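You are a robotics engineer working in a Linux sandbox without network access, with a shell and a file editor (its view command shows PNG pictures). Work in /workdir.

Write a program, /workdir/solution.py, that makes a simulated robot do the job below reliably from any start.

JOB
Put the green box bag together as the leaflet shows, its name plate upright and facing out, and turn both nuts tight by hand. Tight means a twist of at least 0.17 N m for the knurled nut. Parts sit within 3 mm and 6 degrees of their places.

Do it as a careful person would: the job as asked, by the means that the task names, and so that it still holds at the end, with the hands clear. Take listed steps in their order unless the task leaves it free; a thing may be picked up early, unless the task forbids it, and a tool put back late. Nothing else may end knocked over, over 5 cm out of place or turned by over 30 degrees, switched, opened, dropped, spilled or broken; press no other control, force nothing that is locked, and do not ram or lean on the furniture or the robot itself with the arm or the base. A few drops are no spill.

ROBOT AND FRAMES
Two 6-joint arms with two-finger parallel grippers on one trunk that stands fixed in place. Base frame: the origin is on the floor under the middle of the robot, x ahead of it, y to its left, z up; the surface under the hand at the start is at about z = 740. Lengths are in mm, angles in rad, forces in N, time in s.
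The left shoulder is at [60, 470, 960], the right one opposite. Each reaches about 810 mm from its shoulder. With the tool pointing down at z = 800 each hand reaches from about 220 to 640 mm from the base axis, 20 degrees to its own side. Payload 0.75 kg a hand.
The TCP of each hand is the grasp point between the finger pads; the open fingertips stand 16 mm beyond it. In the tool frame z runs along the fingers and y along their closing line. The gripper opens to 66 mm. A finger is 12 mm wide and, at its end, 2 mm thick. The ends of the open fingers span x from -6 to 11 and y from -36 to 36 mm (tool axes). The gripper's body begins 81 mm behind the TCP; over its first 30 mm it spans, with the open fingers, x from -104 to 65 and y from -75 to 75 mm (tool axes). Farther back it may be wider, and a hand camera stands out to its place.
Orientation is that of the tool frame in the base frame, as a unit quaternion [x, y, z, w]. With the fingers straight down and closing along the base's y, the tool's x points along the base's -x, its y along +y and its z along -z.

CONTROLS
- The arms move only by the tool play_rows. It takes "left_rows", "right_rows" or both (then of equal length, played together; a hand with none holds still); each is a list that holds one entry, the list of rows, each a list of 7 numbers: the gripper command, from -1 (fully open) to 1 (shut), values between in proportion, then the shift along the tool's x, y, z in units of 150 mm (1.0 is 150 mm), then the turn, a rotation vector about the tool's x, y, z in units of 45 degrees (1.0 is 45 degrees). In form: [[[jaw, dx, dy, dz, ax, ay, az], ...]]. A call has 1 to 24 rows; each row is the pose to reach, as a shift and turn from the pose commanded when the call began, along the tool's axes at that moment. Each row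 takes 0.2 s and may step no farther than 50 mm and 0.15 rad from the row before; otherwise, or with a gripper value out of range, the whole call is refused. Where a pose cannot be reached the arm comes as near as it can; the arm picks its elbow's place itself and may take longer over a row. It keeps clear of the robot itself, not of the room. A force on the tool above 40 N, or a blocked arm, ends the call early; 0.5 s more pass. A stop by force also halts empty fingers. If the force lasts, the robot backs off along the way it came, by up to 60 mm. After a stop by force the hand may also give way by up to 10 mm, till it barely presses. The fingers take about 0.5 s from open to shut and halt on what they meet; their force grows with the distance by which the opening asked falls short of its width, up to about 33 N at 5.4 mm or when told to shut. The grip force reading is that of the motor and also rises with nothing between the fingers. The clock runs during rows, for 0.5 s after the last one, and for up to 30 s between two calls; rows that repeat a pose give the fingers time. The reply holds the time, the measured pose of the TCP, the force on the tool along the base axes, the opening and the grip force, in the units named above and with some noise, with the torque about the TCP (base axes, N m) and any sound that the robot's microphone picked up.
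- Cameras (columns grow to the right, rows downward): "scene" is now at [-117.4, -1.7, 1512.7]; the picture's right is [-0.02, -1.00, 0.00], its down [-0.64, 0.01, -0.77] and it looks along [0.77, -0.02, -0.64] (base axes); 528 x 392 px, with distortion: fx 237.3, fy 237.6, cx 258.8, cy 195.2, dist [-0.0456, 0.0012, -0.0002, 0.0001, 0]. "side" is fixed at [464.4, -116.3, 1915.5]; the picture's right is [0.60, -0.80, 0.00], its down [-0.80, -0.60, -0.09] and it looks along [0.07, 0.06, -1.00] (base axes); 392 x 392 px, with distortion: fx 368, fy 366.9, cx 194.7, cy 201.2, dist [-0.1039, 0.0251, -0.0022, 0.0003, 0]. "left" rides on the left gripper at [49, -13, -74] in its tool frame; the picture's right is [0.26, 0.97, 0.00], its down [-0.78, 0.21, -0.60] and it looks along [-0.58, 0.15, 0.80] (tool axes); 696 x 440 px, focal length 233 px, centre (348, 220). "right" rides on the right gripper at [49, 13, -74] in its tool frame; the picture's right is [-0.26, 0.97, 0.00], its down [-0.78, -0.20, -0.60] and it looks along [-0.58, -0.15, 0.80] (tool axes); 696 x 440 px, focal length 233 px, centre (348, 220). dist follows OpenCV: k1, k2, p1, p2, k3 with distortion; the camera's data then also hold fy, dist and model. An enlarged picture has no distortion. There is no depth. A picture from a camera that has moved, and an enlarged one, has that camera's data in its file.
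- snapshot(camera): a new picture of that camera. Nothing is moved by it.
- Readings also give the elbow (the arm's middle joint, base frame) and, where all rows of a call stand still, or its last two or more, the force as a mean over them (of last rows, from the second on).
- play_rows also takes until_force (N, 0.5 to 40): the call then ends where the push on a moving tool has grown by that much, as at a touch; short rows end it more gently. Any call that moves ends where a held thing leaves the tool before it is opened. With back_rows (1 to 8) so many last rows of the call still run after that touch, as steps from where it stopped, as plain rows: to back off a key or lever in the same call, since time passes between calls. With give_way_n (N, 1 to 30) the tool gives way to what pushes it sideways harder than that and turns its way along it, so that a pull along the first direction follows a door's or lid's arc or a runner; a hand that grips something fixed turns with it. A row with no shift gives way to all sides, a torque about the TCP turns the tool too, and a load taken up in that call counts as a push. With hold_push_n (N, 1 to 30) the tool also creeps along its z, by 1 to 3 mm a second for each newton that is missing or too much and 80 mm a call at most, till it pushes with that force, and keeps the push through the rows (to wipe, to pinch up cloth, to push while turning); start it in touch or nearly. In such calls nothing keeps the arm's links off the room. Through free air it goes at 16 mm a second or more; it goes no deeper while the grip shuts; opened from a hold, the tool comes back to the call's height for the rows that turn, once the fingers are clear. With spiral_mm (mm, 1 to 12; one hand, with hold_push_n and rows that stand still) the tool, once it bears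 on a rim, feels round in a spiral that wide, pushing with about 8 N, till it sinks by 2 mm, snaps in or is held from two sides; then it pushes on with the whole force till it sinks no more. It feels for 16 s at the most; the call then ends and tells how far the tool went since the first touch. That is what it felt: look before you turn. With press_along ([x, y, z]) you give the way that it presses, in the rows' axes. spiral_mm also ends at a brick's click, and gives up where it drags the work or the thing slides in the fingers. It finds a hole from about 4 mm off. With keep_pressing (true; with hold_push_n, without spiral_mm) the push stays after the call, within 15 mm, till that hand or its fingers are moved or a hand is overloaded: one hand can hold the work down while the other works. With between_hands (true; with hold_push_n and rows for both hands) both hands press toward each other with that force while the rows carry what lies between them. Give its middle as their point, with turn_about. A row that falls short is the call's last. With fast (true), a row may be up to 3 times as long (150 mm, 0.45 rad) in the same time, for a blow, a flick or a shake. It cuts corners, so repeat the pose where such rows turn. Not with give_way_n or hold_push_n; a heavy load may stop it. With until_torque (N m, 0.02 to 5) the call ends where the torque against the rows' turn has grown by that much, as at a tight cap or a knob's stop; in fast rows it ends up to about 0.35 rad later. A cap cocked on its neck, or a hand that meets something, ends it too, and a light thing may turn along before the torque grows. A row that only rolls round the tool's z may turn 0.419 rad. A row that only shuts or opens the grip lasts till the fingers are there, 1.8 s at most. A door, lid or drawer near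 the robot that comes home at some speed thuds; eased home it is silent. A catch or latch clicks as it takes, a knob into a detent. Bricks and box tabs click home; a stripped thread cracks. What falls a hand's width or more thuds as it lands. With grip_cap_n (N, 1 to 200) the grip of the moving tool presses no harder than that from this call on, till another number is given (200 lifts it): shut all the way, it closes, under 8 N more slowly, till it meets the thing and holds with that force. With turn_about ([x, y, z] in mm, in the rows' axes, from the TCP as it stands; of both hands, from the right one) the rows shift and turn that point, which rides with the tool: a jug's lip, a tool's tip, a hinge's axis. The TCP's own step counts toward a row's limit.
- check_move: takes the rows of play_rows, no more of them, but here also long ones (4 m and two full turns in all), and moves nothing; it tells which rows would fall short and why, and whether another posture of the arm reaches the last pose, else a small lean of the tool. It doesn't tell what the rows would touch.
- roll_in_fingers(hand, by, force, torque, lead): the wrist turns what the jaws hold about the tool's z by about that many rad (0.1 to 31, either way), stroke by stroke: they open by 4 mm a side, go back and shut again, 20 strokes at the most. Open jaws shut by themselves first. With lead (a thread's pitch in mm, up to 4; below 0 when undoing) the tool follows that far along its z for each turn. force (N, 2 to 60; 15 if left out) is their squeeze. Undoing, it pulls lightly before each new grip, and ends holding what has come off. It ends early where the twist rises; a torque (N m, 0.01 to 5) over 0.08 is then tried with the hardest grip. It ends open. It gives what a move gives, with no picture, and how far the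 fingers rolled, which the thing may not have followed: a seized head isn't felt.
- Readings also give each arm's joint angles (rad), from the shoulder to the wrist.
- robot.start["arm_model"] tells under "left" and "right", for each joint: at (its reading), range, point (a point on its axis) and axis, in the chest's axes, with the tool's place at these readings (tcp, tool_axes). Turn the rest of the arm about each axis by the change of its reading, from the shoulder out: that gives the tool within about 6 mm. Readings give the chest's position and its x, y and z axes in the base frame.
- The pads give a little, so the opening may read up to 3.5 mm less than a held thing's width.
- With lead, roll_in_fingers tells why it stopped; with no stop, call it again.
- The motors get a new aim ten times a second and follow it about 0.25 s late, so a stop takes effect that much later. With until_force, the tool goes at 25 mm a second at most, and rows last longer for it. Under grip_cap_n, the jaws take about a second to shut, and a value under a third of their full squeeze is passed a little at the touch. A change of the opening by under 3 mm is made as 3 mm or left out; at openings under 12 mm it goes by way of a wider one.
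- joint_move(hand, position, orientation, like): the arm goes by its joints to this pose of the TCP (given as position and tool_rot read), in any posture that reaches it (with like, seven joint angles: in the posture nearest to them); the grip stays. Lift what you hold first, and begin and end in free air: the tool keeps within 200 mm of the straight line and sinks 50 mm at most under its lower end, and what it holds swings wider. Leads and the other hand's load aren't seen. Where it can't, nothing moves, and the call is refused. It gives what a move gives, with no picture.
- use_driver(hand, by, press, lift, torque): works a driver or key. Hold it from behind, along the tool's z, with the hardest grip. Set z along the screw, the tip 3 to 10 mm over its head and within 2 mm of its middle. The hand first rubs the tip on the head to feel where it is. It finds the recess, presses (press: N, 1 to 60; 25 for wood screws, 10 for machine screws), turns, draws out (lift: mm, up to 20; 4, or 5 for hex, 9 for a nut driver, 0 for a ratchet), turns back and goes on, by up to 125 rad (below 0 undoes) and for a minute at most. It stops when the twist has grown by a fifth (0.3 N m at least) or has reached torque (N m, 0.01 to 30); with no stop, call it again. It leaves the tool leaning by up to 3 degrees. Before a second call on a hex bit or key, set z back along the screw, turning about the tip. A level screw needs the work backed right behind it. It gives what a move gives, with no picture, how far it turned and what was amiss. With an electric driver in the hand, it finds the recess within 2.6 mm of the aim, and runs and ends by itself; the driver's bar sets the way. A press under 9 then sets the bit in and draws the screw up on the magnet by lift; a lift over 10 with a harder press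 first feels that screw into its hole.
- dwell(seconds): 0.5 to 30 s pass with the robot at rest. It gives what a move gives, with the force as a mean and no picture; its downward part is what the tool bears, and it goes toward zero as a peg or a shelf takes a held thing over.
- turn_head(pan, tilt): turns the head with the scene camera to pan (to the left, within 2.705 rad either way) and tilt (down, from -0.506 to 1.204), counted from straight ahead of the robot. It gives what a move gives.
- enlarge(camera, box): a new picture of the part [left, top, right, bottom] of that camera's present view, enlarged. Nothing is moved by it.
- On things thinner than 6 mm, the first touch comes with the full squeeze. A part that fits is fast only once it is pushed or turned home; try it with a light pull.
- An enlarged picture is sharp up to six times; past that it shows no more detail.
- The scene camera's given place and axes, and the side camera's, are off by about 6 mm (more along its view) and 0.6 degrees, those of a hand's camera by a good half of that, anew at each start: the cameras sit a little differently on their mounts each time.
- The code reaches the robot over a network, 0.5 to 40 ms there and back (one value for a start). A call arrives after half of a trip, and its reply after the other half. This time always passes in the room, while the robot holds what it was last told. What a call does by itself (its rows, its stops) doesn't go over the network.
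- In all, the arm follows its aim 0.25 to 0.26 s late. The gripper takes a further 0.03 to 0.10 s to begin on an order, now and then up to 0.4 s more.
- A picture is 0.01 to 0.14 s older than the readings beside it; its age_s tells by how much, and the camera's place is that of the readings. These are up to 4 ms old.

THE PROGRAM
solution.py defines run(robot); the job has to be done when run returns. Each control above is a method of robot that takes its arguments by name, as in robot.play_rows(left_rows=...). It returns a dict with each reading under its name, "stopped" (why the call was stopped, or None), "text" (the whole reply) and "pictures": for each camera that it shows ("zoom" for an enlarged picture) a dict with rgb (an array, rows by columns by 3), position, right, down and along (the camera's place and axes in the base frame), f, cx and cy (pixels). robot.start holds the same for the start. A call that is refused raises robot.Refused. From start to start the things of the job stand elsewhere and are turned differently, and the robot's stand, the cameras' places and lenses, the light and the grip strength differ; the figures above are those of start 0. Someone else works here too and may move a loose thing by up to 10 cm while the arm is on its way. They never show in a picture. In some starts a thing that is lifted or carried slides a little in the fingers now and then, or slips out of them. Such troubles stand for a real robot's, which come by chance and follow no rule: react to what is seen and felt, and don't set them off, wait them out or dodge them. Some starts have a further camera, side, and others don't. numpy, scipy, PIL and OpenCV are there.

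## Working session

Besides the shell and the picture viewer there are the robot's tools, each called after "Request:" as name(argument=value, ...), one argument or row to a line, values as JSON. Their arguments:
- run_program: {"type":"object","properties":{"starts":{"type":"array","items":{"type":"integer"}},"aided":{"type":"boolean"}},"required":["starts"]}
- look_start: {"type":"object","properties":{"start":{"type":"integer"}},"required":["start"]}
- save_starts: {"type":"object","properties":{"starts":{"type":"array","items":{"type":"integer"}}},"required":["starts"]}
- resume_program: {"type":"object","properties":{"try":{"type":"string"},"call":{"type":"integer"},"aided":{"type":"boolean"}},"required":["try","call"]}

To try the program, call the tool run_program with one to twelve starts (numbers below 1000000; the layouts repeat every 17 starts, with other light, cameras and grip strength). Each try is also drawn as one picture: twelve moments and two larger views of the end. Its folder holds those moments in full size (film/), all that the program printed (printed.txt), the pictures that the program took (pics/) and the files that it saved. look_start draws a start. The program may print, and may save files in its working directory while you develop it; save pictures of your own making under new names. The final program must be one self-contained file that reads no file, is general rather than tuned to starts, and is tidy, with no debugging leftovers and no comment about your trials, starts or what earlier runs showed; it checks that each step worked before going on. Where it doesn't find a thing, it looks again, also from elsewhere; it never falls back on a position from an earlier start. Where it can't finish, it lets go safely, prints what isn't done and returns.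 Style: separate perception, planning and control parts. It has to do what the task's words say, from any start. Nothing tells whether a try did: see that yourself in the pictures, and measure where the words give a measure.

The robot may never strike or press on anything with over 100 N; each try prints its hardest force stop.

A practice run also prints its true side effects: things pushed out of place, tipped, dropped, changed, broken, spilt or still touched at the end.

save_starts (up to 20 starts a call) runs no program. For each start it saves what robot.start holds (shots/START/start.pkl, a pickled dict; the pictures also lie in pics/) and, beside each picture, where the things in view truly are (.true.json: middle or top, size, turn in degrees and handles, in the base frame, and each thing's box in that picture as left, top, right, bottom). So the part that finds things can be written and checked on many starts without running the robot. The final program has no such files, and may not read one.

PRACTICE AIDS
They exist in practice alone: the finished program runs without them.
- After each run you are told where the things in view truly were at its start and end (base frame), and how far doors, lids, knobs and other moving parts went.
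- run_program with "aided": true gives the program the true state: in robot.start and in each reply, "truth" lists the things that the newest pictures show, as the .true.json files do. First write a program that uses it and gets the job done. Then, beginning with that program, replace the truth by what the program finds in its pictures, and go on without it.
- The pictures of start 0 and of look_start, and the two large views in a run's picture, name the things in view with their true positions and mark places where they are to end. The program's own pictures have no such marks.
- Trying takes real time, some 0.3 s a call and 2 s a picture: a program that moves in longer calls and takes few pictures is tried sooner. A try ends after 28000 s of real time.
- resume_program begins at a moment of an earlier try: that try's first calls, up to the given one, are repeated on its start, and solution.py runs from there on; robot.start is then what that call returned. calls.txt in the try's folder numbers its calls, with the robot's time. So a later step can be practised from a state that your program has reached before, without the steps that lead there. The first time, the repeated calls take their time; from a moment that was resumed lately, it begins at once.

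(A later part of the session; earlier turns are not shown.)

```bash
cd /workdir && cat src/d_robot.py src/e_edges.py src/f_world.py
```

```text
# =============================================================================
# Models: the robot
# =============================================================================

HANDS = ("left", "right")
SIDE = {"left": 1, "right": -1}
SHOULDER = {hand: np.array([60.0, 470.0 * side, 960.0]) for hand, side in SIDE.items()}
UPPER_ARM, FOREARM, TOOL_LENGTH = np.array([59.55, 0.0, 300.0]), 300.0, 199.8
JOINT_LOW = np.array([-3.0, -1.75, 0.40, -2.6, 0.35, -2.95])
JOINT_HIGH = np.array([3.0, 1.15, 3.00, 2.6, 2.15, 2.95])
WIDEST = 66.0
PAD = np.array([3.5, 0.0, 11.0])

FINGER_TIP = np.vstack([box((-1.44, 8.45), (0, 1.47), (15.9,)), box((-21.2, 19.95), (5.38, 25.26), (-40,))])
FINGER_ROOT = np.vstack([FINGER_TIP[4:], box((-24, 29), (7, 32), (-56, -81))])
FINGERS = [Shape([("black", mirrored(p, y=s)) for p in (FINGER_TIP, FINGER_ROOT)], grain=4) for s in BOTH]
OPEN_FINGERS = Shape([("black", mirrored(FINGER_TIP + Y * WIDEST / 2, y=s)) for s in BOTH],
                     grain=1, trust=lambda p: p[:, 2] > -30)
HAND_BODY = Shape([("black", box(*sides)) for sides in (
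    ((-34, 34), (-76, 76), (-135, -75)), ((30, 66), (-27, 27), (-105, -65)),
    ((-104, -30), (-30, 30), (-155, -100)), ((-40, 40), (-40, 40), (-230, -135)))], grain=8)
LINK = Shape([("black", box((-32, 32), (-38, 38), (0, 300)))], grain=10)
BASE_PLATE = Shape([("black", box((-150, 180), (-700, 700), (TABLE, 833)))], grain=8)


def other(hand):
    return "left" if hand == "right" else "right"


def links(hand, q):
    """The frames of the six joints (each before its link), their axes, and the tool's pose."""
    frames, axes, now = [], [], pose(SHOULDER[hand])
    offsets = (0, 0, 0), UPPER_ARM, (0, 0, FOREARM), (0, 0, 0), (0, 0, 0), (0, 0, TOOL_LENGTH)
    for angle, rolls, offset in zip(q, (1, 0, 0, 1, 0, 1), offsets):
        axis = np.array([0.0, 1 - rolls, -SIDE[hand] * rolls])
        now = now @ pose(axes=turn(axis * angle))
        frames.append(now)
        axes.append(now[:3, :3] @ axis)
        now = now @ pose(offset)
    return np.array(frames), np.array(axes), now


def forward(hand, q):
    return links(hand, q)[2]


def jacobian(hand, q, point=None):
    """How a point riding on the tool (the TCP if none) shifts and turns with the joints."""
    frames, axes, tool = links(hand, q)
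    return np.vstack([np.cross(axes, (tool[:3, 3] if point is None else point) - frames[:, :3, 3]).T, axes.T])


def weight_on_joints(hand, q):
    """Roughly the torque (N m) of the arm's own weight on each joint."""
    frames, axes, tool = links(hand, q)
    at = frames[:, :3, 3]
    masses = (1, 0.3 * at[1] + 0.7 * at[2], 0.8), (2, (at[2] + at[3]) / 2, 0.75), (5, (at[4] + tool[:3, 3]) / 2, 0.9)
    return sum(np.sum(axes * np.cross(place - at, -0.0098 * mass * UP), 1) * (np.arange(6) <= last)
               for last, place, mass in masses)


def backward(hand, tool):
    """Joint angles for a pose, with the elbow up and the wrist bent down."""
    spin = -SIDE[hand]
    wrist = tool[:3, 3] - TOOL_LENGTH * tool[:3, 2] - SHOULDER[hand]
    upper, crook = norm(UPPER_ARM), np.arctan2(UPPER_ARM[0], UPPER_ARM[2])
    bend = np.arccos(np.clip((wrist @ wrist - upper ** 2 - FOREARM ** 2) / (2 * upper * FOREARM), -1, 0.998))
    waist = np.arctan2(wrist[1], wrist[0])
    lift = (np.arctan2(np.hypot(*wrist[:2]), wrist[2]) - crook
            - np.arctan2(FOREARM * np.sin(bend), upper + FOREARM * np.cos(bend)))
    m = (rot_z(waist) @ rot_y(lift + bend + crook)).T @ tool[:3, :3]
    return np.array([spin * waist, lift, bend + crook, spin * np.arctan2(m[1, 2], m[0, 2]),
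                     np.arccos(np.clip(m[2, 2], -1, 1)), spin * np.arctan2(m[2, 1], -m[2, 0])])


def room_in_joints(q):
    """How far the nearest joint is from the end of its easy range; below zero the pose is out of reach."""
    return np.minimum(q - JOINT_LOW, JOINT_HIGH - q).min()


def pointing_down(yaw=0.0, lean=0.0):
    """Tool axes with the camera facing along yaw, and the wrist leaning back to the camera's side."""
    return rot_z(yaw) @ rot_y(np.pi - lean)


def camera_mount(hand):
    """The hand camera's pose in the tool frame, as built."""
    side = SIDE[hand]
    axes = np.array([[0.256 * side, 0.967, 0], [-0.776, 0.2055 * side, -0.596], [-0.576, 0.153 * side, 0.803]]).T
    return pose((48.3, -12.75 * side, -73.8), Rotation.from_matrix(axes).as_matrix())


def finger_bodies(tool, gap):
    return [(finger, tool @ shift(y=s * gap / 2)) for finger, s in zip(FINGERS, BOTH)]


def arm_bodies(hand, q, tool):
    frames = links(hand, q)[0]
    return [(HAND_BODY, tool), (LINK, frames[2]), (LINK, frames[1] @ pose(axes=rot_y(11 * DEG)))]


# =============================================================================
# Perception: the edges of a known shape in a picture
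# =============================================================================

class Picture:
    """A picture without distortion, from the named camera."""

    def __init__(self, camera, data):
        rgb = np.ascontiguousarray(data["rgb"][..., :3])
        self.camera = camera + " camera"
        self.f, self.centre = float(data["f"]), np.array([data["cx"], data["cy"]], float) - 0.5
        if "dist" in data:
            lens = np.array([[self.f, 0, self.centre[0]], [0, data["fy"], self.centre[1]], [0, 0, 1]])
            plain = np.array([[self.f, 0, self.centre[0]], [0, self.f, self.centre[1]], [0, 0, 1]])
            rgb = cv2.undistort(rgb, lens, np.asarray(data["dist"], float), None, plain)
        self.smooth = cv2.GaussianBlur(rgb.astype(np.float32), (0, 0), 0.7)
        self.size = np.array(rgb.shape[1::-1])
        axes = np.array([data["right"], data["down"], data["along"]], float).T
        self.given = pose(data["position"], Rotation.from_matrix(axes).as_matrix())

    def pixels(self, eye, points):
        local = apply(inverse(eye), points)
        return self.centre + self.f * local[..., :2] / np.maximum(local[..., 2:], 1.0)

    def holds(self, pixels, margin=3):
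        return ((pixels > margin) & (pixels < self.size - 1 - margin)).all(-1)

    def colours(self, pixels):
        """Colours at a table (two axes) of pixels."""
        return cv2.remap(self.smooth, np.ascontiguousarray(pixels, np.float32), None, cv2.INTER_LINEAR,
                         borderMode=cv2.BORDER_REPLICATE)


def cast(bodies, origin, rays, skip=-1):
    """First hits of rays on (shape, pose) bodies, skipping pieces of the first: t, material and normal."""
    first, material, normal = np.full(len(rays), np.inf), np.zeros(len(rays), int), np.zeros((len(rays), 3))
    for shape, place in bodies:
        t, m, n = shape.cast(apply(inverse(place), origin), rays @ place[:3, :3], skip)
        nearer, skip = t < first, -1
        first[nearer], material[nearer], normal[nearer] = t[nearer], m[nearer], n[nearer] @ place[:3, :3].T
    return first, material, normal


class Edges:
    """Sample points on those edges of the first body that a picture should show, with the change of tone across
    each, and how far each moves across itself (pixels) as the body shifts and turns."""

    def __init__(self, picture, eye, bodies, most=350):
        shape, place = bodies[0]
        origin, axes = eye[:3, 3], place[:3, :3]
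        index, near, far, across, outline = shape.edges_seen_from(apply(inverse(place), origin))
        points = apply(place, shape.at[index])
        depth = (points - origin) @ eye[:3, 2]
        span = shape.length[index] * norm(np.cross(shape.along[index] @ axes.T, unit(points - origin)))
        span *= picture.f / np.maximum(depth, 1) * (picture.holds(picture.pixels(eye, points)) & (depth > 25))
        spacing = max(3.0, span.sum() / (2.5 * most))
        pick = np.flatnonzero(np.diff(np.floor(np.cumsum(span) / spacing), prepend=0) > 0)
        index, points, depth, outline = index[pick], points[pick], depth[pick], outline[pick]
        near, far, across = near[pick] @ axes.T, far[pick] @ axes.T, across[pick] @ axes.T
        aside = across * (1.5 * depth / picture.f)[:, None]
        rays = np.vstack([points + aside, points, points - aside]) - origin
        t, material, normal = cast(bodies, origin, rays, np.tile(shape.piece[index], 3))
        hidden_by = (1 - t.reshape(3, -1)) * norm(points - origin)
        seen = (hidden_by[1] < 0.6) & (hidden_by.max(0) < 1.0 + 6 * norm(aside))
        inner = shape.inner[index]
        outer = np.where(outline, material[:len(index)], np.where(shape.outer[index] >= 0, shape.outer[index], inner))
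        change = TONES[outer] - TONES[inner]
        shading = 0.5 * (np.where(outline, normal[:len(index), 2], far[:, 2]) - near[:, 2])
        change[:, 2] = np.where(inner == outer, shading * MATTE[inner], change[:, 2])
        self.picture, self.points, self.change = picture, points[seen], change[seen]
        self.same, self.scale = (inner == outer)[seen], picture.f / depth[seen]
        self.pixels = picture.pixels(eye, self.points)
        tangent = unit(picture.pixels(eye, self.points + 0.1 * shape.along[index[seen]] @ axes.T) - self.pixels)
        self.normal = tangent[:, ::-1] * [1, -1]
        outward = picture.pixels(eye, self.points + 0.1 * across[seen]) - self.pixels
        self.normal *= np.sign(np.sum(self.normal * outward, 1))[:, None]
        flat = (self.pixels - picture.centre) / picture.f
        slope = (np.c_[self.normal, -np.sum(self.normal * flat, 1)] * self.scale[:, None]) @ eye[:3, :3].T
        self.rows = np.c_[slope, np.cross(self.points - place[:3, 3], slope)]

    def __len__(self):
        return len(self.points)

    def doubt(self, covariance):
        """How unsure (pixels) the place of each sample is."""
        return np.sqrt(np.sum(self.rows @ covariance * self.rows, 1))

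    def profiles(self, reach):
        """For each sample and each offset across it (pixels): how well an edge there fits, and its exact offset."""
        offsets = np.arange(-reach - 3, reach + 4)
        line = self.pixels[:, None] + offsets[None, :, None] * self.normal[:, None]
        tangent = self.normal[:, None, ::-1] * [1, -1]
        strip = sum(self.picture.colours(line + k * tangent) for k in (-2.4, -1.2, 0, 1.2, 2.4)) / 5
        steep = norm(strip[:, 2:] - strip[:, :-2])
        before, here, after = steep[:, 1:-3], steep[:, 2:-2], steep[:, 3:-1]
        peak = (here >= before) & (here > after)
        exact = offsets[3:-3] + peak * 0.5 * (after - before) / (np.abs(2 * here - before - after) + 1e-6)
        contrast = np.maximum(here - 2.5, 0) / (strip[:, 3:-3].mean(2) + 30)
        tones = tone(strip)
        found = (tones[:, 6:] + tones[:, 5:-1] - tones[:, :-6] - tones[:, 1:-5]) / 2
        stress = np.where(self.same[:, None], [0.0, 0.0, 1.0], [1.0, 1.0, 0.06])
        size = np.sum(self.change ** 2 * stress, 1)
        part = np.sum(found * (self.change * stress)[:, None], 2) / (size[:, None] + 1e-6)
        agree = np.where(self.same[:, None], np.clip(0.3 + part * 4, 0, 0.8), np.clip(part * 2.5, 0.03, 1))
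        agree = np.where(size[:, None] < 0.03, 0.5, agree)
        return peak * agree * contrast / (contrast + 0.06) * self.picture.holds(line[:, 3:-3], 1), exact

    def search(self, covariance, pull):
        """The step that best puts the samples on edges, out of those that the covariance and the pull toward the
        expected pose allow; by rounds of random trials that close in."""
        information = np.linalg.inv(covariance)
        reach = int(np.clip(3.5 * self.doubt(covariance).max(), 8, 130))
        scores = self.profiles(reach)[0].astype(np.float32)
        rng, mean, first_cell = np.random.default_rng(0), np.zeros(6), np.arange(len(self)) * scores.shape[1]
        covariance = covariance * 2
        for _ in range(9):
            blur = np.clip(0.25 * np.median(self.doubt(covariance)), 1.0, 8.0)
            soft = scores.copy()
            for k in range(1, min(int(2.5 * blur), reach) + 1):
                fade = np.float32(np.exp(-0.5 * (k / blur) ** 2))
                soft[:, k:] = np.maximum(soft[:, k:], fade * scores[:, :-k])
                soft[:, :-k] = np.maximum(soft[:, :-k], fade * scores[:, k:])
            soft[:, [0, -1]] = 0
            trials = rng.multivariate_normal(mean, covariance, 1500, method="eigh", check_valid="ignore")
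            trials[0] = mean
            cells = np.clip(trials @ self.rows.T + reach + 0.5, 0, 2 * reach).astype(int)
            merit = 150 * soft.ravel()[cells + first_cell].mean(1)
            merit += trials @ pull - 0.5 * np.sum(trials @ information * trials, 1)
            best = trials[np.argsort(-merit)[:40]]
            mean = best[:15].mean(0)
            covariance = 0.9 * (best - mean).T @ (best - mean) / len(best) + 0.1 * covariance
        return mean

    def refine(self, covariance, pull, width):
        """Least squares on the edges within a width (pixels) of the samples: the step, what the edges tell about
        the pose (information), and the share of the samples that lie on an edge."""
        scores, exact = self.profiles(int(3 * width) + 3)
        noise = np.hypot(0.4, 0.12 * self.scale)
        window, step = np.hypot(width, noise)[:, None], np.zeros(6)
        for _ in range(6):
            chance = scores * np.exp(-0.5 * ((exact - (self.rows @ step)[:, None]) / window) ** 2)
            target = np.sum(chance ** 3 * exact, 1) / (np.sum(chance ** 3, 1) + 1e-12)
            weight = chance.max(1) / (6 * noise ** 2)
            told = self.rows.T @ (self.rows * weight[:, None])
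            step = np.linalg.solve(np.linalg.inv(covariance) + told, pull + self.rows.T @ (weight * target))
        return step, told, np.average(chance.max(1) > 0.15, weights=np.where(self.same, 0.3, 1.0))


# =============================================================================
# Perception: where everything is, and how surely
# =============================================================================

ENOUGH_EDGES = 0.55


def spread(across, up, tilt, yaw):
    """Six standard deviations of a pose, from mm and degrees."""
    return np.array([across, across, up, tilt * DEG, tilt * DEG, yaw * DEG])


def lever(offset):
    """Carries a step over to a point that lies this far from the one it was told for."""
    result = np.eye(6)
    result[:3, 3:] = -skew(offset)
    return result


def in_axes(place):
    return np.kron(np.eye(2), place[:3, :3])


class World:
    """A Kalman filter over a tree of frames. Hands ride on arms whose errors are learnt as it goes, cameras on
    hands, and things stand on the table (None), ride on a hand or sit in the bag."""

    ARM_ERRORS = np.r_[[0.025] * 6, 5, 5, 5, 0.001, 0.0015, 0.004, 0.004]  # joint zeros, base shift, sag
    TOOL_WOBBLE = spread(0.35, 0.35, 0.12, 0.1)
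    PICTURE_ERROR = spread(0.1, 0.15, 0.12, 0.08)

    def __init__(self, scene_camera):
        frames = (*HANDS, "left camera", "right camera", "scene camera", *THINGS)
        arm = len(self.ARM_ERRORS)
        self.arm_slot = {hand: slice(k * arm, (k + 1) * arm) for k, hand in enumerate(HANDS)}
        self.slot = {name: slice(2 * arm + 6 * k, 2 * arm + 6 * k + 6) for k, name in enumerate(frames)}
        self.covariance = np.diag(np.r_[self.ARM_ERRORS, self.ARM_ERRORS, np.zeros(6 * len(frames))] ** 2)
        self.errors = {hand: np.zeros(arm) for hand in HANDS}
        self.parent, self.local, self.joints, self.gap = {}, {}, {}, {}
        self.put("scene camera", scene_camera, spread(6, 6, 0.6, 0.6))
        for hand in HANDS:
            self.put(hand, np.eye(4), self.TOOL_WOBBLE)
            self.put(hand + " camera", camera_mount(hand), spread(2.8, 2.8, 0.3, 0.3), hand)

    # --- the tree -------------------------------------------------------------------------------------------

    def put(self, name, local, doubt, parent=None):
        """Starts afresh with a frame."""
        slot = self.slot[name]
        self.parent[name], self.local[name] = parent, local
        self.covariance[slot, :] = self.covariance[:, slot] = 0
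        self.covariance[slot, slot] = np.diag(doubt ** 2)

    def forget(self, name):
        self.local.pop(name, None)

    def things(self):
        return [name for name in THINGS if name in self.local]

    def riding_on(self, frame):
        """The things that move with a frame."""
        own = [name for name in self.things() if self.parent[name] == frame]
        return own + [name for child in own for name in self.riding_on(child)]

    def _true_joints(self, hand, q):
        errors = self.errors[hand]
        return q + errors[:6] + np.r_[0, errors[9:], 0] * weight_on_joints(hand, q)

    def _base(self, name):
        """The pose of what a frame rides on."""
        if name in HANDS:
            return pose(self.errors[name][6:9]) @ forward(name, self._true_joints(name, self.joints[name]))
        return np.eye(4) if self.parent[name] is None else self.place(self.parent[name])

    def place(self, name):
        return self._base(name) @ self.local[name]

    def relative(self, frame, name):
        return inverse(self.place(frame)) @ self.place(name)

    def joints_for(self, hand, tool):
        """What the joints read when the tool is truly at this pose."""
        true = backward(hand, pose(-self.errors[hand][6:9]) @ tool @ inverse(self.local[hand]))
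        return 2 * true - self._true_joints(hand, true)

    def tool_at(self, hand, q):
        return pose(self.errors[hand][6:9]) @ forward(hand, self._true_joints(hand, q)) @ self.local[hand]

    def _slope(self, name, point):
        """How a point riding on a frame shifts and turns with the filter's state."""
        rows = np.zeros((6, len(self.covariance)))
        while name is not None:
            rows[:, self.slot[name]] = lever(point - self.place(name)[:3, 3]) @ in_axes(self._base(name))
            if name in HANDS:
                q = self.joints[name]
                joints = jacobian(name, self._true_joints(name, q), point)
                rows[:, self.arm_slot[name]] = np.c_[joints, np.eye(6, 3), (joints * weight_on_joints(name, q))[:, 1:5]]
            name = self.parent[name]
        return rows

    def _relative_slope(self, frame, name):
        origin = self.place(name)[:3, 3]
        return self._slope(name, origin) - self._slope(frame, origin)

    def doubt(self, frame, name):
        """The covariance of a thing's pose as against a frame, in base axes."""
        rows = self._relative_slope(frame, name)
        return rows @ self.covariance @ rows.T

    def attach(self, name, parent):
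        """From now on the thing moves with another frame."""
        place, rows = self.place(name), self._relative_slope(parent, name)
        self.parent[name] = parent
        base = self._base(name)
        self.local[name] = inverse(base) @ place
        change = np.eye(len(self.covariance))
        change[self.slot[name]] = in_axes(base).T @ rows
        self.covariance = change @ self.covariance @ change.T

    def shake(self, name, doubt, about=None):
        """A thing may have moved by about this much, in the axes and round the origin of a pose (else its own)."""
        place = self.place(name)
        about = place if about is None else about
        rows = in_axes(self._base(name)).T @ lever(place[:3, 3] - about[:3, 3]) @ in_axes(about)
        self.covariance[self.slot[name], self.slot[name]] += rows * doubt ** 2 @ rows.T

    def _move(self, state):
        self.errors = {hand: self.errors[hand] + state[self.arm_slot[hand]] for hand in HANDS}
        self.local = {name: nudged(local, state[self.slot[name]]) for name, local in self.local.items()}

    def know(self, name, frame, place, doubt):
        """Takes in that a thing is at a place, within a doubt in that place's axes, as against a frame."""
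        axes = in_axes(place).T
        rows = axes @ self._relative_slope(frame, name)
        gain = self.covariance @ rows.T @ np.linalg.inv(rows @ self.covariance @ rows.T + np.diag(doubt ** 2))
        self._move(gain @ axes @ step_between(self.place(name), place))
        self.covariance -= gain @ rows @ self.covariance

    def read(self, hand, q, gap):
        """New readings. What the arm's model leaves unexplained changes as the arm moves."""
        keep = np.exp(-norm(q - self.joints.get(hand, q)) / 0.6)
        slot = self.slot[hand]
        self.joints[hand], self.gap[hand] = q, gap
        self.local[hand] = nudged(np.eye(4), keep * step_between(np.eye(4), self.local[hand]))
        self.covariance[slot, :] *= keep
        self.covariance[:, slot] *= keep
        self.covariance[slot, slot] += np.diag((1 - keep ** 2) * self.TOOL_WOBBLE ** 2)

    def snapshot(self):
        return dict(self.errors), dict(self.local), dict(self.parent), self.covariance.copy()

    def restore(self, saved):
        self.errors, self.local, self.parent = (dict(part) for part in saved[:3])
        self.covariance = saved[3].copy()

    # --- measuring ------------------------------------------------------------------------------------------

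    def bodies(self, names):
        return [(kind_of(name).shape, self.place(name)) for name in names]

    def in_the_way(self, camera, name):
        """All that may hide a thing from a camera, or lie behind it."""
        bodies = self.bodies([thing for thing in self.things() if thing != name]) + [(BASE_PLATE, np.eye(4))]
        for hand in HANDS:
            tool = self.place(hand)
            if name != hand:
                bodies += finger_bodies(tool, self.gap[hand])
            if camera != hand + " camera":
                bodies += arm_bodies(hand, self.joints[hand], tool)
        return bodies

    def edges(self, picture, name, extra=np.zeros(6)):
        shape = OPEN_FINGERS if name in HANDS else kind_of(name).shape
        bodies = [(shape, nudged(self.place(name), extra))] + self.in_the_way(picture.camera, name)
        return Edges(picture, self.place(picture.camera), bodies)

    def measure(self, picture, name):
        """Fits a thing (or a hand's open fingers) to a picture, and keeps the result if enough of its edges are
        there. Returns that share, or None if too little of the thing is in view."""
        saved, rows = self.snapshot(), self._relative_slope(picture.camera, name)
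        prior = rows @ self.covariance @ rows.T + np.diag(self.PICTURE_ERROR ** 2)
        information, step = np.linalg.inv(prior), np.zeros(6)
        gain = self.covariance @ rows.T @ information
        edges = self.edges(picture, name)
        if len(edges) < 25:
            return None
        doubt = np.median(edges.doubt(prior))
        for width in [None] * (int(doubt > 0.8) + int(doubt > 8)) + [2.5, 1.5, 1.0]:
            if width is None:
                step = step + edges.search(prior, -information @ step)
            else:
                change, told, share = edges.refine(prior, -information @ step, width)
                step = step + change
            self.restore(saved)
            self._move(gain @ step)
            edges = self.edges(picture, name, step - rows @ gain @ step)
            if len(edges) < 15:
                share = 0.0
                break
        if share < ENOUGH_EDGES:
            self.restore(saved)
            return share
        rows = self._relative_slope(picture.camera, name)
        prior = rows @ self.covariance @ rows.T + np.diag(self.PICTURE_ERROR ** 2)
        gain = self.covariance @ rows.T @ np.linalg.inv(prior)
        self.covariance -= gain @ (prior - np.linalg.inv(np.linalg.inv(prior) + told)) @ gain.T
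        self.covariance = (self.covariance + self.covariance.T) / 2
        return share
```

```bash
cd /workdir && cat src/g_search.py src/h_eyes.py src/i_planning.py
```

```text
# =============================================================================
# Perception: finding things on the table by colour and outline
# =============================================================================

WORK_AREA = np.array([[195.0, -560.0], [750.0, 560.0]])
MAYBE = 0.3
HUE_RANGE = {"green": (0.3, 0.25), "red": (0.45, 0.4), "brass": (0.22, 0.3), "tan": (0.12, 0.16),
             "steel": (0.1, 0.1), "amber": (0.22, 0.3), "table": (0.07, 0.09)}


def template(bodies, count=140):
    """Points just inside the edges of some (shape, pose) bodies, with their materials."""
    points, materials, lengths = (np.concatenate(column) for column in zip(*[
        (apply(place, shape.at - 1.5 * unit(shape.n1 + shape.n2)), shape.inner, shape.length * shape.trusted
         * (shape.outer < 0)) for shape, place in bodies]))
    chance = lengths / np.sqrt(np.bincount(materials, lengths)[materials] + 1e-9)
    pick = np.random.default_rng(0).choice(len(points), count, p=chance / chance.sum())
    return points[pick], materials[pick]


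class Sorted:
    """A picture sorted into materials. What is dark or taken up by a known body may hide anything."""

    def __init__(self, picture, eye, known):
        self.picture, self.eye = picture, eye
        tones = tone(picture.smooth)
        tones += TONES[MATERIAL["table"]] - self._table_tone()
        likeness = {name: np.exp(-0.5 * norm((tones[..., :2] - TONES[MATERIAL[name], :2]) / reach) ** 2)
                    / np.sqrt(np.prod(reach)) for name, reach in HUE_RANGE.items()}
        total = sum(likeness.values()) + 0.05
        unknown = self._taken_up(known) | ((tones[..., 2] < 4.5) & (norm(tones[..., :2] - 0.06) < 0.2))
        self.maps = {MATERIAL[name]: np.where(unknown, MAYBE, value / total).astype(np.float32)
                     for name, value in likeness.items()}

    def _table_tone(self):
        pixels = self.picture.pixels(self.eye, box(*np.linspace(*WORK_AREA, 60).T, (TABLE,)))[None]
        tones = tone(self.picture.colours(pixels))[self.picture.holds(pixels)]
        return np.median(tones[tones[:, 2] >= np.percentile(tones[:, 2], 40)], 0)

    def _taken_up(self, bodies):
        mask = np.zeros(self.picture.size[::-1], np.uint8)
        for shape, place in bodies:
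            for corners in shape.corners:
                corners = apply(place, corners)
                if apply(inverse(self.eye), corners)[:, 2].min() > 20:
                    cv2.fillConvexPoly(mask, cv2.convexHull(self.picture.pixels(self.eye, corners).astype(np.int32)), 1)
        return cv2.dilate(mask, np.ones((5, 5), np.uint8)) > 0

    def likeness(self, material, points):
        """How likely the material is at a table (two axes) of points; below zero where they are out of view."""
        pixels = self.picture.pixels(self.eye, points).astype(np.float32)
        values = cv2.remap(self.maps[material], pixels, None, cv2.INTER_LINEAR, borderMode=cv2.BORDER_REPLICATE)
        return np.where(self.picture.holds(pixels, 0), values, np.float32(-1))


class Overview:
    """Some pictures of the table, in which to try a thing at every place and turn."""

    CELL, BORDER = 3.0, 50

    def __init__(self, pictures, world, known):
        self.views = [Sorted(picture, world.place(picture.camera), world.bodies(known)) for picture in pictures]
        low, high = WORK_AREA[0] - self.BORDER * self.CELL, WORK_AREA[1] + self.BORDER * self.CELL
        self.grid = np.stack(np.meshgrid(*map(np.arange, low, high, [self.CELL] * 2), indexing="ij"), -1)
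        self.levels = {}

    def _likeness(self, material, points):
        values = np.max([view.likeness(material, points) for view in self.views], 0)
        return np.where(values < 0, np.float32(MAYBE), values)

    def _level(self, material, z):
        if (material, z) not in self.levels:
            points = np.dstack([self.grid, np.full(self.grid.shape[:2], TABLE + z)])
            self.levels[material, z] = self._likeness(material, points)
        return self.levels[material, z]

    def score(self, body):
        """How much of a body shows at its place; well under MAYBE means that it isn't there."""
        points, materials = template([body])
        return sum(self._likeness(m, points[None, materials == m]).sum() for m in set(materials)) / len(points)

    def matches(self, bodies, turns, most=3):
        """The best (score, pose) for a group of bodies that stands on the table, at one of the turns."""
        points, materials = template(bodies)
        levels = [self._level(m, 3 * round(z / 3)) for m, z in zip(materials, points[:, 2])]
        rows, columns = np.array(self.grid.shape[:2]) - 2 * self.BORDER
        scores = np.zeros((len(turns), rows, columns), np.float32)
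        for score, yaw in zip(scores, turns):
            cells = np.round((points @ rot_z(yaw).T)[:, :2] / self.CELL).astype(int) + self.BORDER
            for level, (i, j) in zip(levels, cells):
                score += level[i:i + rows, j:j + columns]
        found = []
        for _ in range(most):
            k, i, j = np.unravel_index(scores.argmax(), scores.shape)
            at = self.grid[i + self.BORDER, j + self.BORDER]
            found.append((scores[k, i, j] / len(points), pose((*at, TABLE), rot_z(turns[k]))))
            scores[:, max(i - 6, 0):i + 7, max(j - 6, 0):j + 7] = 0
        return [(score, place) for score, place in found if score > 0.42]


def guesses(overview, name, stock):
    """Poses that the colours suggest for a thing that carries a stock of parts, best first."""
    kind, found = kind_of(name), []
    loads = [(kind_of(part).shape, offset) for part, offset in stock.items()]
    on_stands = [shift(z=offsets[name][2, 3]) for offsets in STOCK.values() if name in offsets]
    for k, rest in enumerate(kind.rests + on_stands):
        period = 360 / len(kind.alike) if rest[2, 2] > 0.9 else 360
        turns = [0.0] if kind.is_round else np.arange(0, period, 4) * DEG
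        found += [(score - 0.03 * (k > 0), place @ rest)
                  for score, place in overview.matches([(kind.shape, rest)] + loads, turns)]
    return sorted(found, key=lambda guess: -guess[0])[:4]


# =============================================================================
# Perception: taking pictures and keeping the world up to date
# =============================================================================

class Eyes:
    def __init__(self, link, world, pictures):
        self.link, self.world = link, world
        self.whole = {camera: Picture(camera, pictures[camera]) for camera in ("scene", *HANDS)}

    def picture(self, camera, points=None, margin=8.0):
        """A new picture, enlarged as far as the points and a margin (mm) round them allow."""
        whole = self.whole[camera]
        eye = self.world.place(whole.camera)
        low, size = np.zeros(2), whole.size
        if points is not None:
            depth = apply(inverse(eye), points)[:, 2]
            pixels = whole.pixels(eye, points)
            seen = (depth > 20) & whole.holds(pixels, -60)
            if seen.any():
                border = (margin * whole.f / depth[seen])[:, None]
                corners = np.clip([(pixels[seen] - border).min(0), (pixels[seen] + border).max(0)], 0, whole.size)
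                size = whole.size * np.clip(((corners[1] - corners[0]) / whole.size).max(), 1 / 6, 1)
                low = np.clip(corners.mean(0) - size / 2, 0, whole.size - size)
        if size[0] > 0.9 * whole.size[0]:
            return Picture(camera, self.link.call("snapshot", camera=camera)["pictures"][camera])
        reply = self.link.call("enlarge", camera=camera, box=np.r_[low, low + size].tolist())
        return Picture(camera, reply["pictures"]["zoom"])

    def outline(self, names):
        return np.vstack([apply(place, shape.cloud) for shape, place in self.world.bodies(names)])

    def look(self, camera, names, points=None, also=()):
        """Measures the things, and in passing some more, in one picture; returns those that were seen."""
        doubt = max(np.sqrt(np.trace(self.world.doubt(camera + " camera", name)[:3, :3])) for name in names)
        picture = self.picture(camera, self.outline(names) if points is None else points, 6 + 3 * doubt)
        known = [name for name in (*names, *also) if name in self.world.local]
        return {name for name in known if (self.world.measure(picture, name) or 0) >= ENOUGH_EDGES}

    def _table_pictures(self, camera):
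        if camera != "scene":
            return [self.picture(camera)]
        return [self.picture(camera, np.vstack([box((215, 750), ys, (TABLE,)), box((720,), ys, (TABLE + 90,))]), 0)
                for ys in ((-20, 520), (-520, 20))]

    def _confirm(self, camera, name, place, stock):
        """Takes a closer picture of a guess, and keeps it if the edges bear it out."""
        world, saved = self.world, self.world.snapshot()
        world.put(name, place, spread(4, 0.1, 0.1, 0.1 if kind_of(name).is_round else 3))
        for part, offset in stock.items():
            world.put(part, offset, spread(1.0, 0.2, 0.7, 0.7), name)
        seen = self.look(camera, [*stock, name])
        if not seen - ({name} if stock else set()):
            world.restore(saved)
            return False
        for part in stock:
            world.attach(part, None)
        return True

    def find(self, names, camera="scene"):
        """Searches the table for things; returns those that are still missing."""
        for name in names:
            self.world.forget(name)
        pictures = self._table_pictures(camera)
        for name in names:
            if name not in self.world.local:
                stock = {part: offset for part, offset in STOCK.get(name, {}).items() if part not in self.world.local}
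                overview = Overview(pictures, self.world, self.world.things())
                any(self._confirm(camera, name, place, stock) for _, place in guesses(overview, name, stock))
        return [name for name in names if name not in self.world.local]

    def moved(self, names):
        """Those of the things that the scene camera shows to be gone from their places."""
        overview = Overview(self._table_pictures("scene"), self.world, ())
        return [name for name, body in zip(names, self.world.bodies(names)) if overview.score(body) < 0.22]


# =============================================================================
# Planning: grips, routes and free places
# =============================================================================

BACK_OF_TABLE = np.array([(780, y, z) for y in range(-350, 351, 10) for z in range(740, 1001, 20)], float)


class Grip:
    """A way to hold a part: the tool's pose in the part's frame."""

    def __init__(self, pinch, lean, flipped):
        corner_drop = 5 * (abs(np.cos(lean)) + abs(np.sin(lean)) - 1)
        self.tool = (pinch.frame @ shift(z=-corner_drop) @ pose(axes=rot_y(lean) @ rot_z(np.pi * flipped))
                     @ pose(-PAD))
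        self.pinch, self.width, self.opening = pinch, pinch.width, min(pinch.width + 20, WIDEST)


def grips_on(name, place):
    """The grips that come from above, each with what speaks against it."""
    found = []
    for pinch in kind_of(name).pinches:
        for lean in np.arange(-135, 136, 5) * DEG:
            slant = np.arccos(np.clip(-(place[:3, :3] @ pinch.frame[:3, :3] @ rot_y(lean))[2, 2], -1, 1))
            if slant < 51 * DEG:
                cost = pinch.cost + (max(abs(lean), slant) / (20 * DEG)) ** 2
                found += [(cost, Grip(pinch, lean, flipped)) for flipped in (0, 1)]
    return sorted(found, key=lambda pair: pair[0])


class Surroundings:
    """What one arm must keep clear of, as points."""

    def __init__(self, world, hand, leave_out=(), more=()):
        self.world, self.hand = world, hand
        self.held = [(kind_of(name).shape, world.relative(hand, name)) for name in world.riding_on(hand)]
        bodies = world.bodies([name for name in world.things()
                               if name not in leave_out and name not in world.riding_on(hand)])
        self.fellow = other(hand)
        tool = world.place(self.fellow)
        bodies += arm_bodies(self.fellow, world.joints[self.fellow], tool) + finger_bodies(tool, WIDEST)
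        self.things = np.vstack([apply(place, shape.cloud) for shape, place in [*bodies, *more]] + [BACK_OF_TABLE])

    def _distance(self, bodies, points, within):
        for shape, place in bodies:
            middle, radius = apply(place, (shape.low + shape.high) / 2), norm(shape.high - shape.low) / 2
            near = points[(np.abs(points - middle) < radius + within).all(1)]
            within = shape.distance(apply(inverse(place), near), within)
        return within

    def finger_room(self, tool, gap):
        return self._distance(finger_bodies(tool, gap), self.things, 30.0)

    def body_room(self, tool, q):
        """Room round the hand's body and the forearm; the robot's base plate asks for more than things do."""
        bodies = arm_bodies(self.hand, q, tool)[:2]
        corners = apply(tool, HAND_BODY.points)
        over_plate = np.maximum(corners[:, 0] - BASE_PLATE.high[0], corners[:, 2] - BASE_PLATE.high[2]).min()
        return min(self._distance(bodies, self.things, 40.0), corners[:, 2].min() - TABLE, over_plate - 5)

    def load_room(self, tool):
        return self._distance([(shape, tool @ local) for shape, local in self.held], self.things, 40.0)

    def cost(self, tool, gap, finger_room=2.0):
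        """What speaks against having the tool here; infinite if it can't be."""
        q = self.world.joints_for(self.hand, tool)
        in_joints = room_in_joints(q)
        if in_joints < 0 or apply(tool, FINGER_TIP)[:, 2].min() < TABLE - 1.5:
            return np.inf
        fingers = self.finger_room(tool, gap)
        body = self.body_room(tool, q) if fingers >= finger_room else 0
        if body < 7:
            return np.inf
        return 6 * max(0.25 - in_joints, 0) + max(25 - body, 0) / 8 + max(6 - fingers, 0) / 8 + 0.05 * abs(q[5])

    def reaches(self, tool):
        return room_in_joints(self.world.joints_for(self.hand, tool)) >= 0

    def _raised(self, tool, by):
        """Joint angles for the tool raised, and drawn in or out as far as its reach asks."""
        inward = unit((SHOULDER[self.hand] - tool[:3, 3] + TOOL_LENGTH * tool[:3, 2]) * [1, 1, 0])
        choices = (self.world.joints_for(self.hand, pose(by * UP + way * inward) @ tool)
                   for way in (0, *range(8, 160, 8), *range(-15, -150, -15)))
        return next((q for q in choices if room_in_joints(q) >= 0), None)

    def _tightness(self, path, gap):
        """By how much (mm) a path comes closer to things than it should; near its ends it may be as close as they."""
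        joints = np.vstack([np.linspace(a, b, int(np.abs(b - a).max() / 0.05) + 2) for a, b in zip(path, path[1:])])
        tools = [self.world.tool_at(self.hand, q) for q in joints]
        room = np.array([min(self.finger_room(tool, gap), self.body_room(tool, q), self.load_room(tool),
                             self._over_plate(tool)) for tool, q in zip(tools, joints)])
        wanted = np.full(len(room), 24.0)
        for end in (0, -1):
            way = np.array([norm((tool[:3, 3] - tools[end][:3, 3])[:2]) for tool in tools])
            wanted = np.minimum(wanted, min(room[end], 24) - 4 + 0.5 * way)
        return (wanted - room).max()

    def _over_plate(self, tool):
        points = np.vstack([apply(tool @ local, box(*zip(shape.low, shape.high))) for shape, local in self.held]
                           + [tool[None, :3, 3] + 16 * tool[:3, 2]])
        return np.maximum(points[:, 0] - BASE_PLATE.high[0], points[:, 2] - BASE_PLATE.high[2]).min()

    def route(self, goal, gap):
        """Joint angles that lead to a pose: straight up, over everything, and straight down."""
        start = self.world.place(self.hand)
        best = np.inf, None
        for level in max(start[2, 3], goal[2, 3]) + np.arange(0, 260, 30):
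            legs = [[self._raised(tool, by) for by in np.linspace(0, level - tool[2, 3], 6)[1:]] for tool in (start, goal)]
            path = [self.world.joints[self.hand], *legs[0], *legs[1][::-1], self.world.joints_for(self.hand, goal)]
            path = [q for q in path if q is not None]
            best = min(best, (self._tightness(path, gap), path), key=lambda pair: pair[0])
            if best[0] <= 0:
                break
        return best[1]
```

```bash
cd /workdir && cat src/k_control.py exp/e7.py exp/devhook.py dev.py v.py t7.py t6.py mont.py
```

```text
# =============================================================================
# Control: the arms
# =============================================================================

class Setback(Exception):
    """A move or a step didn't work out."""


class Link:
    """Calls the robot, and hands each reply's readings to the world."""

    def __init__(self, robot, world):
        self.robot, self.world, self.last = robot, world, robot.start
        self._read(robot.start)

    def _read(self, reply):
        self.last = reply
        for hand in HANDS:
            q = np.delete(reply[hand + "_joint angles"], 2)
            slope = jacobian(hand, q)[:3]
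            miss = reply[hand + "_position"] - forward(hand, q)[:3, 3]
            q = q + slope.T @ np.linalg.solve(slope @ slope.T + 150 ** 2 * np.eye(3), miss)
            self.world.read(hand, q, reply[hand + "_finger_gap"])

    def call(self, control, **arguments):
        try:
            reply = getattr(self.robot, control)(**arguments)
        except self.robot.Refused as refusal:
            raise Setback(f"{control} was refused: {refusal}") from refusal
        if "left_joint angles" in reply:
            self._read(reply)
        return reply


class Arm:
    """The joints stop short of their command by their friction. That is made up for, and a pose is met best when
    every joint comes in from the same side each time."""

    FRICTION = np.array([2.3, 14, 4.5, 2.7, 2, 3.4]) / 1000
    RUN_UP = np.array([14, 10, 8, 18, 10, 18]) / 1000
    EASE_IN = (0.3, 0.55, 0.75, 0.88, 0.96, 1.0)

    def __init__(self, link, world, hand):
        self.link, self.world, self.hand = link, world, hand
        self.command, self.opening = world.joints[hand], WIDEST
        self.sag, self.side = np.array([0, 18, 7, 0, 2, 0]) / 1000, np.ones(6)

    @property
    def tool(self):
        return self.world.place(self.hand)

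    @property
    def gap(self):
        return self.world.gap[self.hand]

    def _rows(self, commands):
        start = inverse(forward(self.hand, self.command))
        steps = [step_between(np.eye(4), start @ forward(self.hand, q)) for q in commands]
        jaw = 1 - 2 * self.opening / WIDEST
        return {self.hand + "_rows": [[[jaw, *(s[:3] / 150).tolist(), *(s[3:] / (45 * DEG)).tolist()] for s in steps]]}

    def _play(self, commands):
        for first in range(0, len(commands), 24):
            part = commands[first:first + 24]
            reply = self.link.call("play_rows", **self._rows(part))
            self.command = part[-1]
            if reply["stopped"] or np.abs(self.world.joints[self.hand] - self.command).max() > 0.15:
                self.command = self.world.joints[self.hand] - self.sag
                raise Setback(f"the {self.hand} arm was stopped: {reply['stopped']}")

    def _commands(self, joints):
        """Commands that bring the joints to these angles one after another, in spite of sag and friction."""
        commands, before = [], self.command + self.sag - self.FRICTION * self.side
        for q in joints:
            turning = (q - before) * self.side < -0.002
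            self.side = np.where(turning, -self.side, self.side)
            before = np.where((q - before) * self.side > 0, q, before)
            commands.append(q - self.sag + self.FRICTION * self.side)
        return commands

    def _learn(self, rate):
        self.sag = self.sag + rate * (self.world.joints[self.hand] - self.command + self.FRICTION * self.side - self.sag)

    def _paced(self, path, pace):
        """Rows along a path of joint angles, starting and ending gently."""
        fine = np.vstack([np.linspace(a, b, int(np.abs(b - a).max() / 0.04) + 2) for a, b in zip(path, path[1:])])
        tools = [forward(self.hand, q) for q in fine]
        steps = np.array([step_between(a, b) for a, b in zip(tools, tools[1:])])
        time = np.r_[0, np.cumsum(np.maximum(norm(steps[:, :3]), 290 * norm(steps[:, 3:])) / pace + 1e-9)]
        count = int(np.ceil(time[-1])) + 2
        rates = np.minimum(np.minimum(np.arange(1, count + 1), np.arange(count, 0, -1)), 3)
        rates = rates if 3 * time[-1] <= 1.05 * rates.sum() else np.insert(rates, count // 2, 3)
        at = np.cumsum(rates) / rates.sum() * time[-1]
        return list(np.array([np.interp(at, time, joint) for joint in fine.T]).T)

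    def follow(self, path, pace=30.0, free=True):
        self._play(self._commands(self._paced(path, pace)))
        if free:
            self._learn(0.6)

    def line(self, goal, pace=8.0, free=False):
        """Goes straight to a pose."""
        start = self.world.tool_at(self.hand, self.command + self.sag - self.FRICTION * self.side)
        step = step_between(start, goal)
        shares = np.linspace(0, 1, int(max(norm(step[:3]), 200 * norm(step[3:])) / 15) + 2)
        self.follow([self.world.joints_for(self.hand, nudged(start, step * s)) for s in shares], pace, free)

    def travel(self, goal):
        self.follow(Surroundings(self.world, self.hand).route(goal, max(self.gap, self.opening)))

    def jump(self, q):
        """Goes by its joints through free air; this also tells the robot the command outright."""
        tool = forward(self.hand, q)
        self.link.call("joint_move", hand=self.hand, position=tool[:3, 3].tolist(),
                       orientation=Rotation.from_matrix(tool[:3, :3]).as_quat().tolist(), like=np.insert(q, 2, 0).tolist())
        self.command = q

    def miss(self, goal, points, along):
        """How far points that ride on the tool are from where they should be: across a direction, and along it."""
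        off = apply(self.tool, points) - apply(goal, points)
        return norm(off - np.outer(off @ along, along)).max(), np.abs(off @ along).max()

    def settle(self, goal, points, along, tolerance, tries=10):
        """Comes in along a direction, again and again, until the points (tool frame) are where the goal has them."""
        q = self.world.joints_for(self.hand, goal)
        back = self.world.joints_for(self.hand, pose(-12 * along) @ goal)
        side = np.where(q - back < -0.003, -1.0, 1.0)
        run_up = back - side * self.RUN_UP
        for k in range(tries):
            self._play(self._commands([(q + back) / 2, back, run_up]
                                      + [run_up + (q - run_up) * share for share in self.EASE_IN]))
            across, short = self.miss(goal, points, along)
            if across < tolerance * (1 + 0.1 * k) and short < 1.5:
                return True
            self._learn(0.9 if across > 1.5 or short > 2 else 0.45)
        return False

    def open_to(self, opening):
        self.opening = min(opening, WIDEST)
        self._play([self.command] * 3)

    def allowed(self, path):
        """Whether the robot itself sees nothing against these joint angles."""
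        return "short" not in self.link.call("check_move", **self._rows(path))["text"]
HOME = {hand: backward(hand, pose((200, 620 * side, 1050), pointing_down(0.3 * side))) for hand, side in SIDE.items()}
def run(robot):
    world=World(np.eye(4));link=Link(robot,world);arms={h:Arm(link,world,h) for h in HANDS}
    for h in HANDS: arms[h].jump(HOME[h])
    link.call('turn_head',pan=0.0,tilt=0.8)
    pics=dict(robot.start['pictures'],scene=link.call('snapshot',camera='scene')['pictures']['scene'])
    eyes=Eyes(link,world,pics);world.put('scene camera',eyes.whole['scene'].given,spread(6,6,.6,.6))
    missing=eyes.find(["bag","holder","rest","lining","handle","nut 1","nut 2","washer 1","washer 2"]);print('missing',missing)
    for h in HANDS:
        s=SIDE[h]
        for p,yaw in(((300,230*s,1040),-35*s),((420,300*s,1020),-85*s),((330,90*s,1020),10*s)):
            arms[h].travel(pose(p,pointing_down(yaw*DEG,10*DEG)))
            pic=eyes.picture(h)
            for n in [h,'bag','lining','rim','handle','divider 1','divider 2','mirror','nut 1','nut 2','washer 1','washer 2']:
                if n in world.local: world.measure(pic,n)
            if missing: missing=eyes.find(missing,h)
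        arms[h].travel(world.tool_at(h,HOME[h]))
        print(h,world.errors[h][:6]*1000,world.errors[h][6:9],arms[h].sag*1000)
    for n in world.things(): T=world.place(n);print('AT',n,T[:3,3].round(1),round(yaw_of(T)/DEG,1))


import pickle,time,sys,os
np.set_printoptions(precision=2,suppress=True,linewidth=160)
LOG=[];MEAS=[]
class Tap:
    def __init__(s,r): s._r=r;s.start=r.start;s.Refused=r.Refused;s.n=0;LOG.append(('start',{},r.start))
    def __getattr__(s,name):
        def f(**k):
            if name!='check_move' or True: s.n+=1;Tap.N=s.n
            r=getattr(s._r,name)(**k);LOG.append((name,k,r))
            if r.get('stopped'): print('  STOP',s.n,name,r['stopped'])
            return r
        return f
Tap.N=0
_measure=World.measure
def measure_(self,picture,name):
    before=self.snapshot();j=dict(self.joints);g=dict(self.gap);a=self.relative(picture.camera,name)
    t=time.time();share=_measure(self,picture,name);b=self.relative(picture.camera,name)
    d=step_between(np.eye(4),inverse(a)@b)*[1,1,1,57.3,57.3,57.3]
    MEAS.append(dict(call=Tap.N,name=name,share=share,before=before[:3]+(before[3].astype(np.float32),),after=self.snapshot()[:3],joints=j,gap=g))
    if share is not None: print(f'   m{len(MEAS)-1} c{Tap.N} {picture.camera[:-7]} f{picture.f:.0f} {name} {share:.2f}',d.round(1))
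    return share
World.measure=measure_
_run=run
def run(robot):
    try: _run(Tap(robot))
    finally:
        for _,_,r in LOG:
            for p in (r.get('pictures') or {}).values(): p.pop('rgb',None)
        pickle.dump(dict(log=LOG,meas=MEAS),open('dev.pkl','wb'))
import glob,json,pickle,sys,time,os
import numpy as np, cv2
from PIL import Image
np.set_printoptions(precision=2,suppress=True,linewidth=170)
def load_src(g,upto='y'):
    for f in sorted(glob.glob('/workdir/src/*.py')):
        if os.path.basename(f)[0]<=upto: exec(compile(open(f).read(),f,'exec'),g)
def rundir(run): return glob.glob(f'/workdir/runs/{run}' if '_' in run else f'/workdir/runs/{run}_*')[0]
def picdata(run,n):
    f=n if isinstance(n,str) else glob.glob(rundir(run)+f'/pics/{n:03d}_*.png')[0]
    d=json.load(open(f[:-4]+'.json'));d['rgb']=np.array(Image.open(f).convert('RGB'));return d
def dots(im,px,col,scale,r=1.0):
    for p in px: cv2.circle(im,tuple(int(round(v*16)) for v in np.clip((p+.5)*scale-.5,-999,9999)),int(16*r),col,-1,cv2.LINE_AA,4)
def overlay(world,picture,names,scale=1.5,rot=True,text=''):
    im=cv2.resize(np.clip(picture.smooth,0,255).astype(np.uint8),None,fx=scale,fy=scale,interpolation=cv2.INTER_CUBIC)
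    for n in names:
        if n not in world.local: continue
        e=world.edges(picture,n)
        if not len(e): continue
        s,x=e.profiles(4);good=(s*np.exp(-.5*(x/1.4)**2)).max(1)>0.15
        dots(im,e.pixels[good],(0,255,255),scale);dots(im,e.pixels[~good],(255,0,255),scale)
    if rot and picture.camera!='scene camera': im=np.ascontiguousarray(im[::-1,::-1])
    cv2.putText(im,text,(4,14),0,.5,(255,255,0),1)
    return im
def sheet(ims,out='/workdir/pics/m.png',cols=2):
    w=max(i.shape[1] for i in ims);h=max(i.shape[0] for i in ims)
    M=np.zeros((h*((len(ims)+cols-1)//cols),w*cols,3),np.uint8)
    for k,i in enumerate(ims): M[k//cols*h:k//cols*h+i.shape[0],k%cols*w:k%cols*w+i.shape[1]]=i
    Image.fromarray(M).save(out)
def layout(s):
    T={}
    for f in glob.glob(f'/workdir/shots/{s%17}/pics/*.true.json'):
        for t in json.load(open(f))['things']: T[(t['name'],tuple(t['centre']))]=t
    return list(T.values())
class Run:
    """logged run: pictures by call number, measurements"""
    def __init__(s,run,g):
        s.dir=rundir(run);s.g=g;d=pickle.load(open(s.dir+'/dev.pkl','rb'));s.log=d['log'];s.meas=d['meas']
        s.calls=[k for k,(n,a,r) in enumerate(s.log) if n in('snapshot','enlarge')]
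        s.files=[f for f in sorted(glob.glob(s.dir+'/pics/*.png'),key=lambda f:int(os.path.basename(f).split('_')[0])) if not os.path.basename(f).startswith('000_')]
    def data(s,call):
        call=max(c for c in s.calls if c<=call);n,a,r=s.log[call];d=dict(list(r['pictures'].values())[0])
        d['rgb']=np.array(Image.open(s.files[s.calls.index(call)]).convert('RGB'));return a['camera'],d
    def picture(s,call): return s.g['Picture'](*s.data(call))
    def world(s,m,after=False):
        M=s.meas[m];w=s.g['World'](np.eye(4));st=M['before']
        w.restore((M['after'] if after else st[:3])+(st[3].astype(float),));w.joints=dict(M['joints']);w.gap=dict(M['gap']);return w
    def show(s,m,scale=1.0,after=True,names=None):
        M=s.meas[m];return overlay(s.world(m,after),s.picture(M['call']),names or [M['name']],scale,text=f"m{m} c{M['call']} {M['name']} {M['share']}"[:34])
# v.py RUN cols scale m12 c34 ...   (m: measurement overlay after; b: before; c: plain picture at call)
from dev import *
load_src(globals(),'i');R=Run(sys.argv[1],globals());sc=float(sys.argv[3]);ims=[]
for a in sys.argv[4:]:
    n=int(a[1:])
    if a[0]=='c': ims.append(overlay(R.world(0),R.picture(n),[],sc,text=a))
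    elif a[0]=='a':
        c=R.meas[n]['call'];ms=[k for k,M in enumerate(R.meas) if M['call']==c];ims.append(R.show(ms[-1],sc,True,[R.meas[k]['name'] for k in ms]))
    else: ims.append(R.show(n,sc,a[0]=='m'))
sheet(ims,cols=int(sys.argv[2]))
from dev import *
load_src(globals(),'g')
NAME={'bag':'box bag','holder':'panel holder','rest':'bag rim','lining':'bag lining','handle':'bag handle','nut':'knurled nut','washer':'leather washer'}
for s in (2,5,8,13,14,16):
    P=pickle.load(open(rundir(f'009_start{s}')+'/pics.pkl','rb'))
    w=World(Picture('scene',P[0]).given);pics=[Picture('scene',p) for p in P[1:]];out=[];t=time.time()
    for n in ["bag","holder","rest","lining","handle","nut 1","nut 2","washer 1","washer 2"]:
        st=STOCK.get(n,{});g=guesses(Overview(pics,w,w.things()),n,st)
        if not g: out.append(f'{n}: none');continue
        T=g[0][1];w.put(n,T,spread(1,1,1,1))
        for p,o in st.items(): w.put(p,T@o,spread(1,1,1,1))
        tr=[x for x in layout(s) if x['name']==NAME[n.split()[0]]]
        tr=min(tr,key=lambda x:norm(np.array(x['centre'][:2])-T[:2,3])) if tr else dict(centre=[0,0],yaw=0)
        out.append(f"{n[:4]} {g[0][0]:.2f}/{g[1][0] if len(g)>1 else 0:.2f} {(T[:2,3]-tr['centre'][:2]).round().astype(int)}"+('' if kind_of(n).is_round else f" {wrapped(yaw_of(T)/DEG-tr['yaw'],360 if n in('bag','holder') else 180):.0f}"))
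    print(s,round(time.time()-t),' | '.join(out))
from dev import *
load_src(globals(),'g')
ims=[]
for s in (2,5,13):
    P=pickle.load(open(rundir(f'009_start{s}')+'/pics.pkl','rb'))
    w=World(Picture('scene',P[0]).given)
    for p in P[1:]:
        pic=Picture('scene',p);o=Overview(pic,w,[])
        lab=sum(m[...,None]*np.array(list(MATERIALS.values())[k][0]) for k,m in o.maps.items())
        lab[o.maps[0]==np.float32(.3)]=0
        ims+= [cv2.resize(np.clip(x,0,255).astype(np.uint8),None,fx=.72,fy=.72,interpolation=cv2.INTER_AREA) for x in(p['rgb'],lab)]
sheet(ims,cols=4)
import sys
from PIL import Image, ImageDraw
def mont(files,out,cols=2,rot=None,scale=1):
    ims=[Image.open(f).convert('RGB') for f in files]
    ims=[i.rotate(180) if (rot if rot is not None else i.size==(696,440)) else i for i in ims]
    ims=[i.resize((int(i.width*scale),int(i.height*scale)),Image.LANCZOS) for i in ims]
    w=max(i.width for i in ims);h=max(i.height for i in ims)
    M=Image.new('RGB',(w*cols,h*((len(ims)+cols-1)//cols)))
    for k,i in enumerate(ims):
        ImageDraw.Draw(i).text((3,3),files[k].split('/')[-1],fill=(0,255,255))
        M.paste(i,(k%cols*w,k//cols*h))
    M.save(out)
if __name__=='__main__':
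    import glob
    d=sys.argv[1];cols=int(sys.argv[2]);sc=float(sys.argv[3])
    d=glob.glob(f'runs/{d}*')[0]
    mont([glob.glob(f'{d}/pics/{int(n):03d}_*.png')[0] for n in sys.argv[4:]],'pics/m.png',cols,scale=sc)
```

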